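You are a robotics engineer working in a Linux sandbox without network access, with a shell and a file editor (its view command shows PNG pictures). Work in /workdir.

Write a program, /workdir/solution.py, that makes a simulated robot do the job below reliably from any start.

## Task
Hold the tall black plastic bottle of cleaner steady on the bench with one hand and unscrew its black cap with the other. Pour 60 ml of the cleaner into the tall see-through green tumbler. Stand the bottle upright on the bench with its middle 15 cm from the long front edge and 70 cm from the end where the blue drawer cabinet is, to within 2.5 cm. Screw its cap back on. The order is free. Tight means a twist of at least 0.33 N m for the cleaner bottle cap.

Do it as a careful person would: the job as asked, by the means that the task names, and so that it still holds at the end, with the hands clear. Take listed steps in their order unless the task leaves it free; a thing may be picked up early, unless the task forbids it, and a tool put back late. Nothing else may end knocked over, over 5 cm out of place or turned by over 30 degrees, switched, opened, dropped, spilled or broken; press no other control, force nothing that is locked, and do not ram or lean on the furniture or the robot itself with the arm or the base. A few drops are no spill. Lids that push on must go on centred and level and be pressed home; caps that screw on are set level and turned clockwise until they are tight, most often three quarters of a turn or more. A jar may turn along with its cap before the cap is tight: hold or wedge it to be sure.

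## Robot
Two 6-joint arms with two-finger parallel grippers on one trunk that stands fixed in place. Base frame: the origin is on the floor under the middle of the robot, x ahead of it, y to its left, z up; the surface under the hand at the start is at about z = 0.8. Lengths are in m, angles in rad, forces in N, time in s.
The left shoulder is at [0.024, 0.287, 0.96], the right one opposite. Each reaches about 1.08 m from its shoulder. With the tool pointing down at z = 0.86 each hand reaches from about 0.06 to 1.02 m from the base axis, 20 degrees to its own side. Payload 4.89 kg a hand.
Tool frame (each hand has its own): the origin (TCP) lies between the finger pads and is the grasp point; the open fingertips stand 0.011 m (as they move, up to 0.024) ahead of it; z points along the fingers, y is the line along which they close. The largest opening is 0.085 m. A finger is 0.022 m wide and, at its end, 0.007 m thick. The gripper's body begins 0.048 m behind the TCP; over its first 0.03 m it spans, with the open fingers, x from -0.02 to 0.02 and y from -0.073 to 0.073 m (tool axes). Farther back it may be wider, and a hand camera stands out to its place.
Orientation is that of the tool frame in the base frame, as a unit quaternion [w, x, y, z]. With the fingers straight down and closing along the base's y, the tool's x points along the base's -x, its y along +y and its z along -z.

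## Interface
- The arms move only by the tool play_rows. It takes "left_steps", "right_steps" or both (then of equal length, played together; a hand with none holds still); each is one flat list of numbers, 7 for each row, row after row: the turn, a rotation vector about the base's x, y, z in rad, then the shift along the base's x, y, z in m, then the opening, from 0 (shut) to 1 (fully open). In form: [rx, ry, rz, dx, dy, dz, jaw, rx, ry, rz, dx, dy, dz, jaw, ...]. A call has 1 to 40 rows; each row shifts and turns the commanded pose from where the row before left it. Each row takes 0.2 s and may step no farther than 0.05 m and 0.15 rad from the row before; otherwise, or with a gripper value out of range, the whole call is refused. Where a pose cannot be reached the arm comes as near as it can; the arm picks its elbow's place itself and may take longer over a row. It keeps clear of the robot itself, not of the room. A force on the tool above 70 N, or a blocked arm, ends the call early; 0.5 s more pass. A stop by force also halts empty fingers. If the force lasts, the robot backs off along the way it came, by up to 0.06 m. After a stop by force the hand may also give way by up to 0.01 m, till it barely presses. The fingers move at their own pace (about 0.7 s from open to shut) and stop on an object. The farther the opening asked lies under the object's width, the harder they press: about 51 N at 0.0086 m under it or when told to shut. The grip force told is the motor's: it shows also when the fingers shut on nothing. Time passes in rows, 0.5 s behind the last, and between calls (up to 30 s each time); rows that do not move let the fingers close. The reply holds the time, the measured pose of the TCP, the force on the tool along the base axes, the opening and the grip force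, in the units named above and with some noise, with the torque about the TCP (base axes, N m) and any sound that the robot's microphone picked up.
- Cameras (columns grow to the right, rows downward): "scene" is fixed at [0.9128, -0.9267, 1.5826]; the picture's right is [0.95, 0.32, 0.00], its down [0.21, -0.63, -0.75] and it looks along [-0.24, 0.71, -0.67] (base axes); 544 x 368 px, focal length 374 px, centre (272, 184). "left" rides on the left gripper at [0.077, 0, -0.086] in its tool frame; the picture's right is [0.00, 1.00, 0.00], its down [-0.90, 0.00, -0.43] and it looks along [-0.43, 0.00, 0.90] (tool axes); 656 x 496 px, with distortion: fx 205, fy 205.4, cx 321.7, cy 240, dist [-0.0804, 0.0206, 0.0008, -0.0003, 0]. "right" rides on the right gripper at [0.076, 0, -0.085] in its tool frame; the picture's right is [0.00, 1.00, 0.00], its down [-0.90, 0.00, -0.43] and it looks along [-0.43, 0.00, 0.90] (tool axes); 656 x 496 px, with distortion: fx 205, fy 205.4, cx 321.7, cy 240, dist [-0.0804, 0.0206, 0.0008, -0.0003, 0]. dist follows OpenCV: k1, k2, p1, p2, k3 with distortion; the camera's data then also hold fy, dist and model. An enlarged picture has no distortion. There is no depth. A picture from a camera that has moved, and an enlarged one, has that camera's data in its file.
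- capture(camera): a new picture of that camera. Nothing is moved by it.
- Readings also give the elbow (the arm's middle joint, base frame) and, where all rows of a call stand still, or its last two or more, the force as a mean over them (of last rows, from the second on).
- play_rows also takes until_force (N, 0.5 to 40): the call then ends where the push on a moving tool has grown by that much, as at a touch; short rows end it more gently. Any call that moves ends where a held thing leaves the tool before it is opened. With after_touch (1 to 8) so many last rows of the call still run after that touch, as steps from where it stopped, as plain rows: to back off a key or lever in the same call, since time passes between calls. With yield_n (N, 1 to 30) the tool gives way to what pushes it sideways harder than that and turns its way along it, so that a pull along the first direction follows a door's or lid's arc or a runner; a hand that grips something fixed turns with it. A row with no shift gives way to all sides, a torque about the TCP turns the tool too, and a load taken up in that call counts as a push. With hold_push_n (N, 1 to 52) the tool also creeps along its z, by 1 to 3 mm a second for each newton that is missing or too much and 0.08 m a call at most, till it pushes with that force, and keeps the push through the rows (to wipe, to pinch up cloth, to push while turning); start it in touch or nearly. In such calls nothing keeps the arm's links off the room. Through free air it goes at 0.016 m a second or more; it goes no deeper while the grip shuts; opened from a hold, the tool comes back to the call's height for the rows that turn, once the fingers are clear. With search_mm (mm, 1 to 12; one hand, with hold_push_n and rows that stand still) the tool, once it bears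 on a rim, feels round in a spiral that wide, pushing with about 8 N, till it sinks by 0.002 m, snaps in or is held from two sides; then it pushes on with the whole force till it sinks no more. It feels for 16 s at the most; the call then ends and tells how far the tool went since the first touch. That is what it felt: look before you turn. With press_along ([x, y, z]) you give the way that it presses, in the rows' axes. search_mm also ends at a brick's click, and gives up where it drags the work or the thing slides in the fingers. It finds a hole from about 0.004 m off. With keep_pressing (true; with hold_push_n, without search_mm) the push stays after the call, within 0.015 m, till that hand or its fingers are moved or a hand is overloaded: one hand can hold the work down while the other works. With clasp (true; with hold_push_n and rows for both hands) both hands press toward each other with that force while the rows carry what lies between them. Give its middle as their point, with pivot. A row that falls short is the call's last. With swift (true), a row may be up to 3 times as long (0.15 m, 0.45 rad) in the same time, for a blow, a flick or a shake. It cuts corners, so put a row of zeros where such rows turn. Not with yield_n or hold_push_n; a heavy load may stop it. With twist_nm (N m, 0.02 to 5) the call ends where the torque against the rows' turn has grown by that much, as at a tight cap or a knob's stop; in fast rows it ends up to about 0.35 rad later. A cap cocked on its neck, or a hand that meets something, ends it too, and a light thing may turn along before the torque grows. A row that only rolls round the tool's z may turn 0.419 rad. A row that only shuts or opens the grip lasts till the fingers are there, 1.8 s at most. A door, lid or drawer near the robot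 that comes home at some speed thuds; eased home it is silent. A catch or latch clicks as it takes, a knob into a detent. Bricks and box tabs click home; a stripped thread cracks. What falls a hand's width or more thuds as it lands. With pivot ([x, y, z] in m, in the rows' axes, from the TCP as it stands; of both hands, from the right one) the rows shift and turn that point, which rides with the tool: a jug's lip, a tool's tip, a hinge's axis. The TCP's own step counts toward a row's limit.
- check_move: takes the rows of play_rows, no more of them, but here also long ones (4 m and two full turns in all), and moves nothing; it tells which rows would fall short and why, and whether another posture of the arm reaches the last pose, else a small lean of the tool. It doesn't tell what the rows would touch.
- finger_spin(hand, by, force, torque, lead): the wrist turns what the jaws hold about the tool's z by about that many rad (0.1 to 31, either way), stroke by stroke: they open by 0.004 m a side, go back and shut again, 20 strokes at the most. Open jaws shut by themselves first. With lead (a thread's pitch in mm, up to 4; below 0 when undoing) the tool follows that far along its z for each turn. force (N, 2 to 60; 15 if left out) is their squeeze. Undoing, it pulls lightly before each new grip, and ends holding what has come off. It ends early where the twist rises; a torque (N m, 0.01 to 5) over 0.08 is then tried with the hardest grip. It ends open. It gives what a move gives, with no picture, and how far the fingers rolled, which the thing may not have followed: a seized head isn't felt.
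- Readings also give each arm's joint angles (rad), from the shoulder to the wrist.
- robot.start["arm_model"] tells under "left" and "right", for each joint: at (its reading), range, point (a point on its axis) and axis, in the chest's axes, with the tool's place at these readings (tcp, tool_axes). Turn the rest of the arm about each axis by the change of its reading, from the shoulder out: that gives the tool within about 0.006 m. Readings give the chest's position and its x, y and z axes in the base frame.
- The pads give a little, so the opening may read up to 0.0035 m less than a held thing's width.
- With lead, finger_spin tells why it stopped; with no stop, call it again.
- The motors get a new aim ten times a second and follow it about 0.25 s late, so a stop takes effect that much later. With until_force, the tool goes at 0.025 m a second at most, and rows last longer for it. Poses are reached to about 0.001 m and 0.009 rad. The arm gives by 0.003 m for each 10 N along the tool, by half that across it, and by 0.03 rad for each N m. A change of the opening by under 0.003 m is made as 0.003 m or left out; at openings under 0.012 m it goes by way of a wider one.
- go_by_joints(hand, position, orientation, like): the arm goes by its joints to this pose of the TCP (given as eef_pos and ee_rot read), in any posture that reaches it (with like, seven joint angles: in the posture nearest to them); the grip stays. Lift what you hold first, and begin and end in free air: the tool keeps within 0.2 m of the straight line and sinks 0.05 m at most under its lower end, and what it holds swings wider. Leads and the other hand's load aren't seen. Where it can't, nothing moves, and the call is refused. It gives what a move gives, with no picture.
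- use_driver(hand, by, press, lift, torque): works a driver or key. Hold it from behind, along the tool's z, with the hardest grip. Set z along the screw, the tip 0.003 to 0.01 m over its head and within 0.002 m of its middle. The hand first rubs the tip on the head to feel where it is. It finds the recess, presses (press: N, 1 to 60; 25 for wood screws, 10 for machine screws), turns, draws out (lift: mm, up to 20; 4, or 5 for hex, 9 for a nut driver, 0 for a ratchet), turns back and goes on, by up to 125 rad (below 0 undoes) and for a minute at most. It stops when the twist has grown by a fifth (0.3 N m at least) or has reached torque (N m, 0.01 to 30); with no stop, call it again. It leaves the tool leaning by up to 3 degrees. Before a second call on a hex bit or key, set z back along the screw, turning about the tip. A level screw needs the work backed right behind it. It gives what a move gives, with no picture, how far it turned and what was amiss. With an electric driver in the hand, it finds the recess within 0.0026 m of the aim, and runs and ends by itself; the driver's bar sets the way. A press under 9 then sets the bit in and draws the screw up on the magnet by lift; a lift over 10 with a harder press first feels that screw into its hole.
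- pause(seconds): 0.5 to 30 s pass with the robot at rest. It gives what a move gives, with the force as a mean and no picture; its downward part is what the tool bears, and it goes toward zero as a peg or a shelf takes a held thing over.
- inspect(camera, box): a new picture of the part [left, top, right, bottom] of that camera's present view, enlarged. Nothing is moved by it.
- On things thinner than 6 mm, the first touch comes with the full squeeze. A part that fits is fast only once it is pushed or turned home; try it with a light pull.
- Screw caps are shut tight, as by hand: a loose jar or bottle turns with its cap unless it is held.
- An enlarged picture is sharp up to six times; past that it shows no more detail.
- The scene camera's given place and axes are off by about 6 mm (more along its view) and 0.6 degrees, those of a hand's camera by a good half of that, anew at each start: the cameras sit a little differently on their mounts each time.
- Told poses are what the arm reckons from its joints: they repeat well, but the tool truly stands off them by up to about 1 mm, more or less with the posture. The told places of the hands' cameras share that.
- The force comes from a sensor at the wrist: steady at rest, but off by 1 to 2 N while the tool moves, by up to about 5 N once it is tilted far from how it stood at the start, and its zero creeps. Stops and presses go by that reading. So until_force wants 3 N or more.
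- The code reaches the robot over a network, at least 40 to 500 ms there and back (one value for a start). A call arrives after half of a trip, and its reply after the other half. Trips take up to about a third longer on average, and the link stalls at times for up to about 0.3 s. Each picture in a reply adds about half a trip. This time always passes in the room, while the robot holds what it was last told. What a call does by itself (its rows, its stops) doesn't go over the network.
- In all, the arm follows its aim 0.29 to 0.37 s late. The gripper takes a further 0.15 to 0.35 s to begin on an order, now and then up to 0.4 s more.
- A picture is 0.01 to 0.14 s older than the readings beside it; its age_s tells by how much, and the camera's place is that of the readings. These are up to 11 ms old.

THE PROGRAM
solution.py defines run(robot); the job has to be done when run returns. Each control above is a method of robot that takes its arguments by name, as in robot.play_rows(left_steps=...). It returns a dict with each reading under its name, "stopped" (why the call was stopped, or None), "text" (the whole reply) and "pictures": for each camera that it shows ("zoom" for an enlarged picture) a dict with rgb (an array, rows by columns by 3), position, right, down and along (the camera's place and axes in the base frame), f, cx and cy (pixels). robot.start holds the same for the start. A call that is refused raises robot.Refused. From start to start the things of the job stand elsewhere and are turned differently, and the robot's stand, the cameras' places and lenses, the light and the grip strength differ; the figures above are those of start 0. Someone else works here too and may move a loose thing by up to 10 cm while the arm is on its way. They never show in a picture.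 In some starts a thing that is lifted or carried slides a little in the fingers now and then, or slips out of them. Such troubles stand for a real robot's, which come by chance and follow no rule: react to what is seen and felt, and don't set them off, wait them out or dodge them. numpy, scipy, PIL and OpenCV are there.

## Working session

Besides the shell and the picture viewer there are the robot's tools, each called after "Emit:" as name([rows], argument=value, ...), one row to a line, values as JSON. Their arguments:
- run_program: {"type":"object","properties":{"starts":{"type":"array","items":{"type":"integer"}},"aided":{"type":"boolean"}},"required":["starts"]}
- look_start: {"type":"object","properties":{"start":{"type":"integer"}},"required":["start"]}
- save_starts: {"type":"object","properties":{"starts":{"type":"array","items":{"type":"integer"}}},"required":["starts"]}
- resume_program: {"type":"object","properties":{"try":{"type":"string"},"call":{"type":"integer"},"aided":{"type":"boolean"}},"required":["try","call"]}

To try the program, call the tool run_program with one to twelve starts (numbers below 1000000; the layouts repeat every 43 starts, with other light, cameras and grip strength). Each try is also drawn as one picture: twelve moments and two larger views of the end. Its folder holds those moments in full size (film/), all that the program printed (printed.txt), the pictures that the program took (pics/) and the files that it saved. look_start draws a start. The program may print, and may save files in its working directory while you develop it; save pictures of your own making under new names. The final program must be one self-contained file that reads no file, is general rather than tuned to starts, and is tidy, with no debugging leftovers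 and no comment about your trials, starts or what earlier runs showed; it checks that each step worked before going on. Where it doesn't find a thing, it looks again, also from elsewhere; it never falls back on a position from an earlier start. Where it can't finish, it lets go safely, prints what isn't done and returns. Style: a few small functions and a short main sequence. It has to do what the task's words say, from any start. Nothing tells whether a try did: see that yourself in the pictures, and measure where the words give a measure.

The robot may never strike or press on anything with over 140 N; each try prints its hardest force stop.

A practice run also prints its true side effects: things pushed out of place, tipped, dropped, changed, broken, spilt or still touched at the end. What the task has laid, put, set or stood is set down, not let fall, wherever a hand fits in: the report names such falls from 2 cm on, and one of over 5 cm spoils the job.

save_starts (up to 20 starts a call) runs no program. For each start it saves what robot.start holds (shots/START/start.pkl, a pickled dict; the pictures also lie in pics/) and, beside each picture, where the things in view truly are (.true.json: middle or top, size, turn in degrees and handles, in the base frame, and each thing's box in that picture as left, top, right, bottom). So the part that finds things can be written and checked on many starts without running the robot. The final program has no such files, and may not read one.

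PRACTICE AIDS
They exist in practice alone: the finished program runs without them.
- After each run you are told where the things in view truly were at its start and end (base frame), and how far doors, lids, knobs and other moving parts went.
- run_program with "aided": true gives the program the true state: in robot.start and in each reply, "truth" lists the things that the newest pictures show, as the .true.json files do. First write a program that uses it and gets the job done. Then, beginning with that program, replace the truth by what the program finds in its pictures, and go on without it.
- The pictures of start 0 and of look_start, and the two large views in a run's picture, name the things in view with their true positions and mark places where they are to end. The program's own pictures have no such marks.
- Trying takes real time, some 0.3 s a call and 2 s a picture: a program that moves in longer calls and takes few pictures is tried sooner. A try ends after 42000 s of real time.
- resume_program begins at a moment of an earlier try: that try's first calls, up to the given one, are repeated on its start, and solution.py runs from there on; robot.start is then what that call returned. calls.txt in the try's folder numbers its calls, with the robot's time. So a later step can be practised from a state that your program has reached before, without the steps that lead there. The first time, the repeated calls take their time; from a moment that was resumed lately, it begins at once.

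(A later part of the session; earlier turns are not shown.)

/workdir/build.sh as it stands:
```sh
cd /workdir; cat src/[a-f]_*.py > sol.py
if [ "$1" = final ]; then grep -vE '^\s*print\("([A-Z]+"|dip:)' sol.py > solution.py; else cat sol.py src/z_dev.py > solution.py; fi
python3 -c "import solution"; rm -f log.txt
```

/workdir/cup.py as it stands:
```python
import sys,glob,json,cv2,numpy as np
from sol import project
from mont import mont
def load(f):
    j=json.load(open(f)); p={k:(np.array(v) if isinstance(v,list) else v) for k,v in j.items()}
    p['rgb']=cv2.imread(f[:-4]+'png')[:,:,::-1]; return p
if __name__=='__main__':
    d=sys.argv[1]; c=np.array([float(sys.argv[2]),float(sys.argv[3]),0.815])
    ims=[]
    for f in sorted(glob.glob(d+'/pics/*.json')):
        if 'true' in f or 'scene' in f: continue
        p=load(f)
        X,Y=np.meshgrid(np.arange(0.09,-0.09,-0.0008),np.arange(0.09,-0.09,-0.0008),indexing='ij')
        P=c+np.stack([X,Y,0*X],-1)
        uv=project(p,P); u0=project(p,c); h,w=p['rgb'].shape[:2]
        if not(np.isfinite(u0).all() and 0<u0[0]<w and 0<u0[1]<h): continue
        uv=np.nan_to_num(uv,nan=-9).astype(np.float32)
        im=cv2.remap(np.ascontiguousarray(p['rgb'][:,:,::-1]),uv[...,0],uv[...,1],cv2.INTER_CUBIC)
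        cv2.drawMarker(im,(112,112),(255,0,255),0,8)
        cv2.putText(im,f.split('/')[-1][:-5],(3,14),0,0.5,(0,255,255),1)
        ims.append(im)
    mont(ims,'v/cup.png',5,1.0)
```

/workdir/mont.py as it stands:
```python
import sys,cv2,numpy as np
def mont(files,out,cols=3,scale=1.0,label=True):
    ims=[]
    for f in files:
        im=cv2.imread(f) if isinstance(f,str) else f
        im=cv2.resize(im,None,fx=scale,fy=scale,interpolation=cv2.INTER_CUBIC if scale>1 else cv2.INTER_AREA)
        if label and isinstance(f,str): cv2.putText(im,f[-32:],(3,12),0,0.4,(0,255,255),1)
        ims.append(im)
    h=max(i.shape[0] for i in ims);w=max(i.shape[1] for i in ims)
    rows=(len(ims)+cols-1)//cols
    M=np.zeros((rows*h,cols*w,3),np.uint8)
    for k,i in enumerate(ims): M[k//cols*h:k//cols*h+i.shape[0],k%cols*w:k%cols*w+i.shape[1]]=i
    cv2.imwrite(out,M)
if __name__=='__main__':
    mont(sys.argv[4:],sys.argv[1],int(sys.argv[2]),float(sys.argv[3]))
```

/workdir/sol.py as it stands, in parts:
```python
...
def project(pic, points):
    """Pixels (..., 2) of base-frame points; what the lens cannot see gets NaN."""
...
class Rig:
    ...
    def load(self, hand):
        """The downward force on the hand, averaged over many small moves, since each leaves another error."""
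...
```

View /workdir/runs/049_start109/film.png

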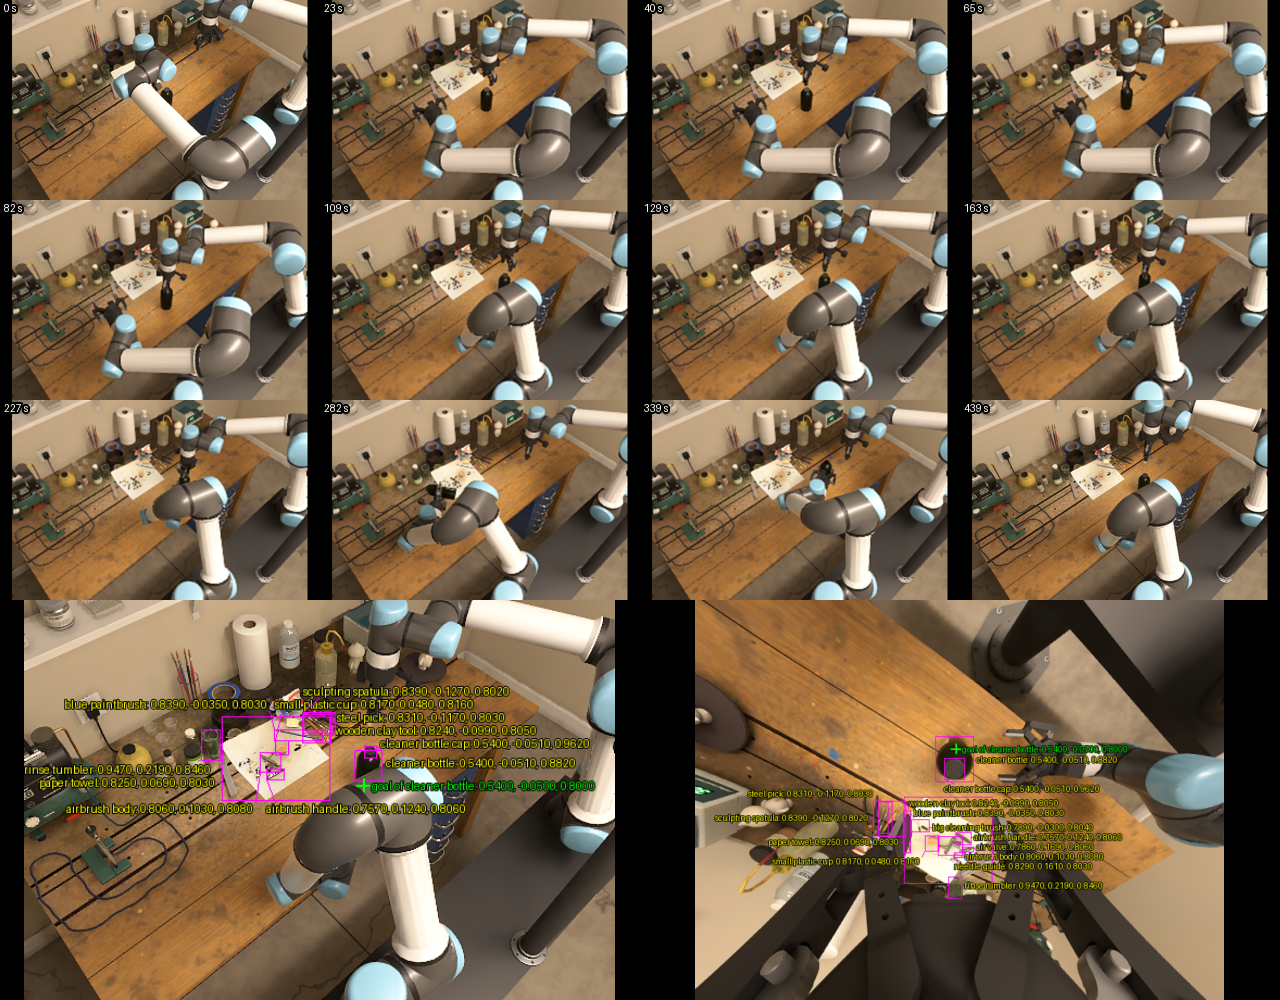

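```bash
cd /workdir; cat lv3.py; cat side.py; ls runs/049_start109/pics; python3 cup.py runs/049_start109 0.817 0.048
```

```text
"""lv3.py out run:rimx,rimy ... : ALL gauge pictures of runs, rectified"""
import sys,glob,io,contextlib
from sol import *
from cup import load
from mont import mont
def gauges(d,rim0):
    return [(f,p) for f,p in ((f,load(f)) for f in sorted(glob.glob(d+'/pics/*zoom.json'))) if abs(p['right'][2])>0.8 and np.linalg.norm(p['position']-rim0)>0.22]
def draw(p,rim,label):
    dd=rim-p['position'];dd[2]=0;dd/=np.linalg.norm(dd);rr=np.array([dd[1],-dd[0],0])
    res=0.00028
    U,Z=np.meshgrid(np.arange(-0.03,0.032,res),np.arange(0.012,-0.105,-res))
    uv=project(p,rim+U[...,None]*rr+Z[...,None]*UP).astype(np.float32)
    im=cv2.remap(np.ascontiguousarray(p['rgb'][:,:,::-1]),uv[...,0],uv[...,1],cv2.INTER_CUBIC)
    im=(255*(im/255.)**0.7).astype(np.uint8)
    for v in (10,20,30,40,50,60,70):
        dep=solve(millilitres,v,0.005,0.085); z=dep+TUMBLER_INSIDE[0][1]-RIM_HEIGHT
        y=int((0.012-z)/res)
        for x0 in (0,im.shape[1]-16): cv2.line(im,(x0,y),(x0+16,y),(0,255,255) if v==60 else (0,0,255),1)
    cv2.putText(im,label,(3,410),0,0.5,(255,255,255),2)
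    return im
def wide(p,rim):
    sc=pixels_per_mm(p,rim); ac=np.cross(UP,rim-p['position'])
    rims=lattice(rim,[ac/np.linalg.norm(ac),UP],0.01,0.00025)
    S=rim_score(p,logs(p,0.3*sc).mean(0),rims,1.3*sc); return rims[S.argmax()],S.max()
if __name__=='__main__':
  ims=[]
  for a in sys.argv[2:]:
    d,xy=a.split(':'); rim0=np.array([*map(float,xy.split(',')),0.8915])
    for f,p in gauges(d,rim0):
        rim,S=wide(p,rim0)
        o=io.StringIO()
        with contextlib.redirect_stdout(o): ml=read_level(p,rim)
        w=o.getvalue().split()
        print(f[-26:],round(S,2),np.round((rim-rim0)*1000,1),w[1][:5],w[2][:4])
        ims.append(draw(p,rim,f"{d.split('start')[-1]}/{f[-13:-10]}: {w[1][:4]} {w[2][:4]}"))
  mont(ims,sys.argv[1],min(7,len(ims)),1.0)
"""side.py run rimx rimy n : last n zooms rectified into the pour plane, 5 mm ticks"""
import sys,glob
from sol import *
from cup import load
from mont import mont
d=sys.argv[1]; rim=np.array([float(sys.argv[2]),float(sys.argv[3]),0.8915]); fw=-from_side(POUR_YAW)[:,1]
ims=[]
for f in sorted(glob.glob(d+'/pics/*zoom.json'))[-int(sys.argv[4]):]:
    p=load(f); res=0.00016
    U,Z=np.meshgrid(np.arange(-0.036,0.034,res),np.arange(0.036,-0.022,-res))
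    uv=np.nan_to_num(project(p,rim+U[...,None]*fw+Z[...,None]*UP),nan=-9).astype(np.float32)
    im=cv2.remap(np.ascontiguousarray(p['rgb'][:,:,::-1]),uv[...,0],uv[...,1],cv2.INTER_CUBIC)
    im=(255*(im/255.)**0.65).astype(np.uint8)
    for k in range(-25,26,5): cv2.circle(im,(int((k/1000+0.036)/res),int(0.036/res)),1+(k==0),(0,255,255),-1)
    cv2.putText(im,f.split('/')[-1][:3],(3,14),0,0.5,(0,255,255),1)
    ims.append(im)
mont(ims,'v/a.png',6,0.55)
000_left.json
000_left.png
000_right.json
000_right.png
000_scene.json
000_scene.png
002_right.json
002_right.png
005_right.json
005_right.png
008_zoom.json
008_zoom.png
009_zoom.json
009_zoom.png
016_right.json
016_right.png
018_right.json
018_right.png
021_right.json
021_right.png
023_right.json
023_right.png
054_right.json
054_right.png
056_right.json
056_right.png
095_right.json
095_right.png
101_right.json
101_right.png
103_right.json
103_right.png
106_right.json
106_right.png
108_right.json
108_right.png
138_right.json
138_right.png
140_right.json
140_right.png
176_right.json
176_right.png
190_zoom.json
190_zoom.png
191_zoom.json
191_zoom.png
193_zoom.json
193_zoom.png
194_zoom.json
194_zoom.png
197_zoom.json
197_zoom.png
198_zoom.json
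198_zoom.png
205_zoom.json
205_zoom.png
208_zoom.json
208_zoom.png
211_zoom.json
211_zoom.png
214_zoom.json
214_zoom.png
215_zoom.json
215_zoom.png
217_zoom.json
217_zoom.png
218_zoom.json
218_zoom.png
225_zoom.json
225_zoom.png
227_zoom.json
227_zoom.png
228_zoom.json
228_zoom.png
230_zoom.json
230_zoom.png
231_zoom.json
231_zoom.png
238_zoom.json
238_zoom.png
247_right.json
247_right.png
250_right.json
250_right.png
271_right.json
271_right.png
```

View /workdir/v/cup.png

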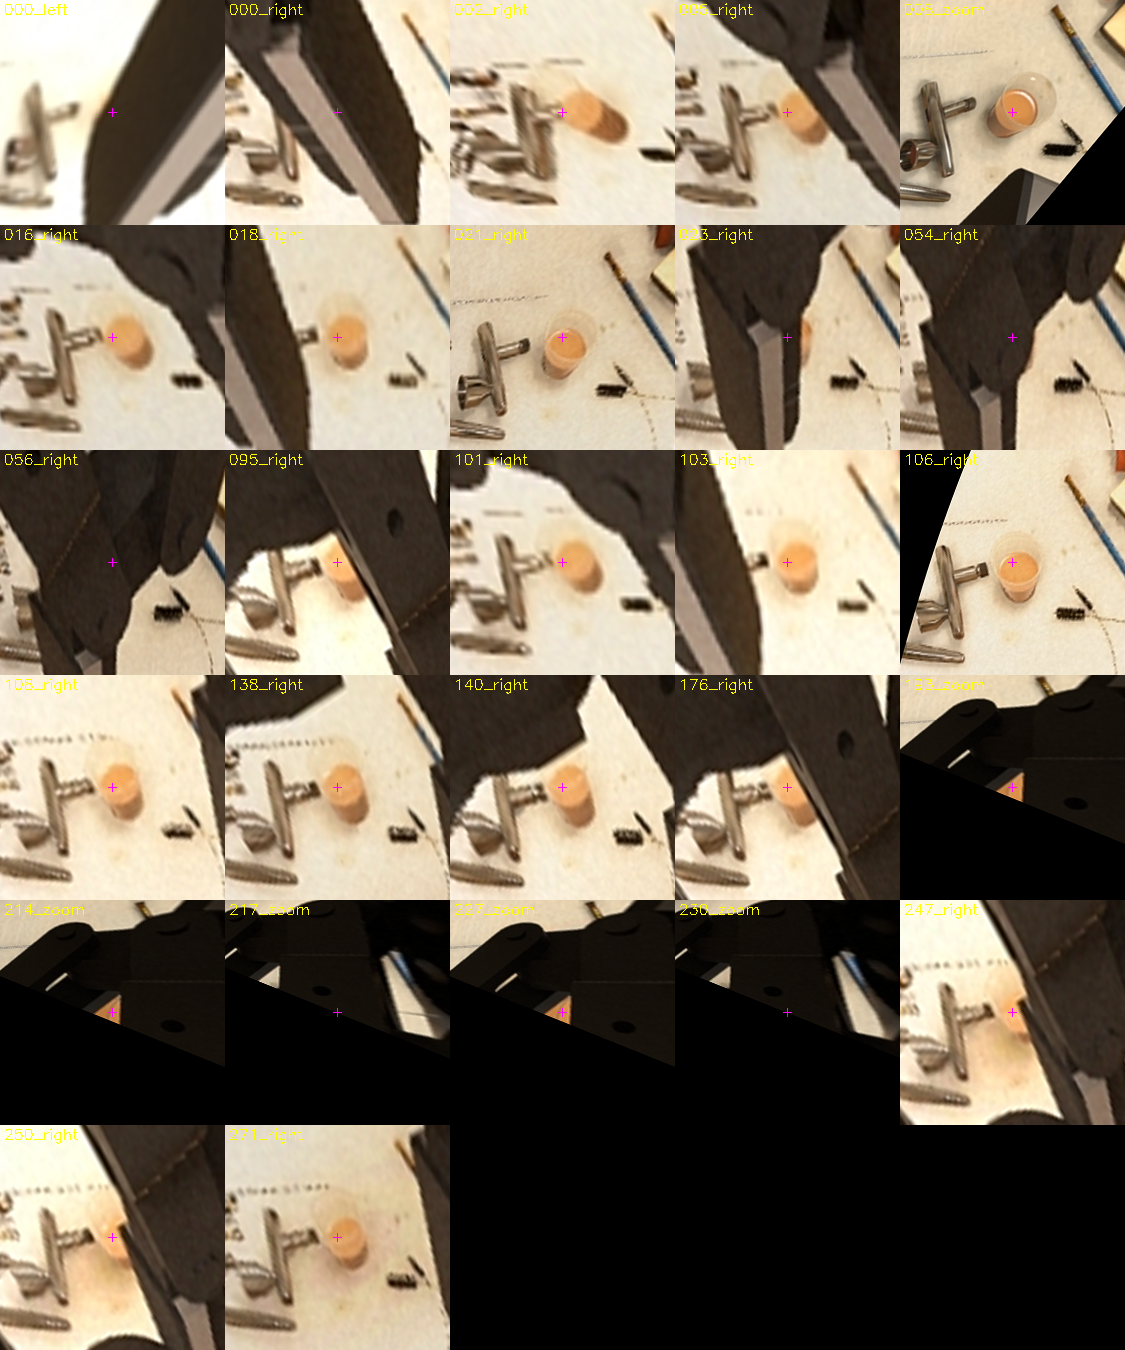

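```bash
cd /workdir; cat > cup2.py <<'EOF'
import sys,glob,cv2,numpy as np
from sol import project
from cup import load
from mont import mont
ims=[]
for f,cx,cy in [a.split(':') for a in sys.argv[1:]]:
    p=load(f); c=np.array([float(cx),float(cy),0.803])
    X,Y=np.meshgrid(np.arange(0.16,-0.14,-0.0007),np.arange(0.2,-0.12,-0.0007),indexing='ij')
    uv=np.nan_to_num(project(p,c+np.stack([X,Y,0*X],-1)),nan=-9).astype(np.float32)
    im=cv2.remap(np.ascontiguousarray(p['rgb'][:,:,::-1]),uv[...,0],uv[...,1],cv2.INTER_CUBIC)
    im=(255*(im/255.)**2.5).astype(np.uint8)
    cv2.putText(im,f.split('start')[-1],(3,14),0,0.5,(0,255,255),1); ims.append(im)
mont(ims,'v/cup.png',3,1.0)
EOF
python3 cup2.py runs/049_start109/pics/108_right.json:0.817:0.048 runs/049_start109/pics/103_right.json:0.817:0.048 runs/049_start109/pics/271_right.json:0.817:0.048 $(ls runs/049_start138/pics/*right.json | tail -1):0.767:0.048 $(ls runs/049_start134/pics/*right.json | tail -1):0.767:-0.102 $(ls runs/048_start109/pics/*right.json | tail -1):0.817:0.048; python3 lv3.py v/a.png runs/049_start109:0.946,0.222
```

```text
tart109/pics/205_zoom.json 0.34 [0.3 0.4 0.5] 33.34 0.14
tart109/pics/208_zoom.json 0.29 [0.3 0.4 0.5] 31.26 0.20
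tart109/pics/211_zoom.json 0.38 [0.3 0.4 0.5] 32.41 0.17
tart109/pics/225_zoom.json 0.35 [0.3 0.4 0.2] 45.96 0.47
tart109/pics/238_zoom.json 0.36 [0.3 0.4 0.5] 59.88 0.36
```

View /workdir/v/cup.png

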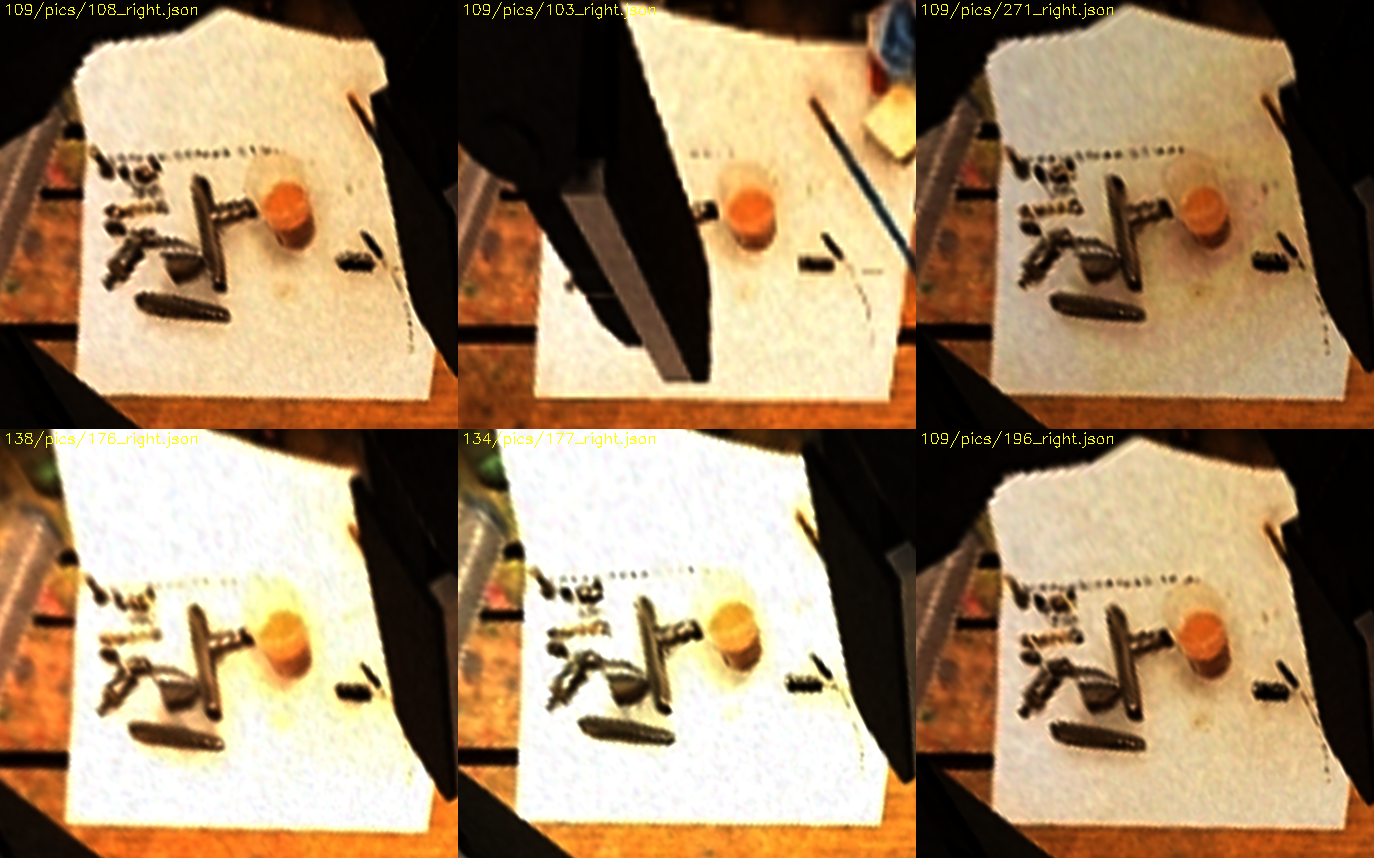

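View /workdir/v/a.png

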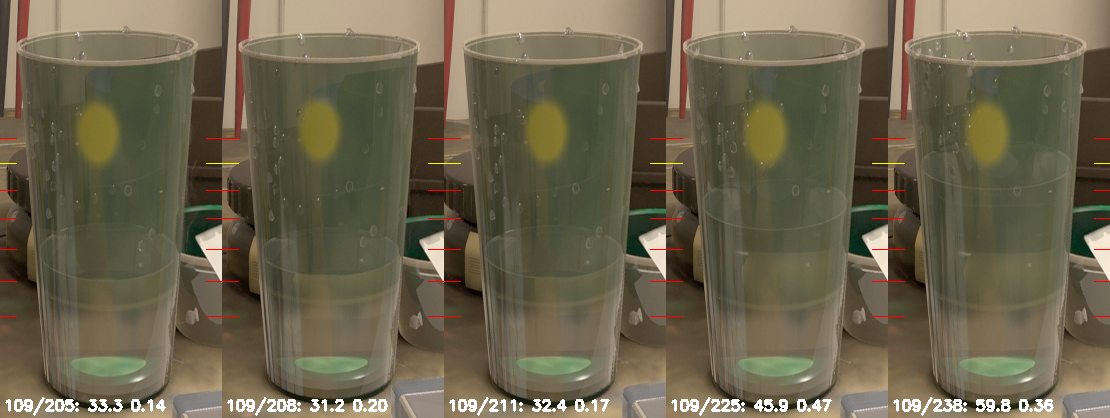

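```bash
cd /workdir; sh build.sh final; python3 lint.py; awk 'length>120{print FILENAME": "FNR": "length}' solution.py; grep -n 'print(' solution.py; wc -l solution.py; cp solution.py final_v6.py; rm -rf src_v6; cp -r src src_v6
```

```text
[(17, 'fetch_cap'), (17, 'screw_on'), (18, 'turn_cap_over'), (19, 'find_goal'), (20, 'pour'), (20, 'stand_bottle'), (21, 'bring_bottle'), (22, 'run')] 100
642:            print(f"Taking the bottle again: {slip}.")
723:            print(f"Taking the bottle again: {slip}.")
758:        print(f"The cap has to be picked up: {slip}.")
816:        print(f"The cap has to be picked up: {slip}.")
876:            print(f"Trying again: {slip}.")
933:            print(f"Taking the bottle again: {slip}.")
989:            print(f"The {hand} hand could not get clear: {trouble}.")
1013:            print(f"Poured {pour(rig, goal, rim, volume):.0f} ml.")
1016:            print(f"Trouble: {trouble}.")
1022:        print(f"Trouble: {trouble}.")
1024:    print("Not done: " + ", ".join(undone) + "." if undone else "Done.")
1024 solution.py
```

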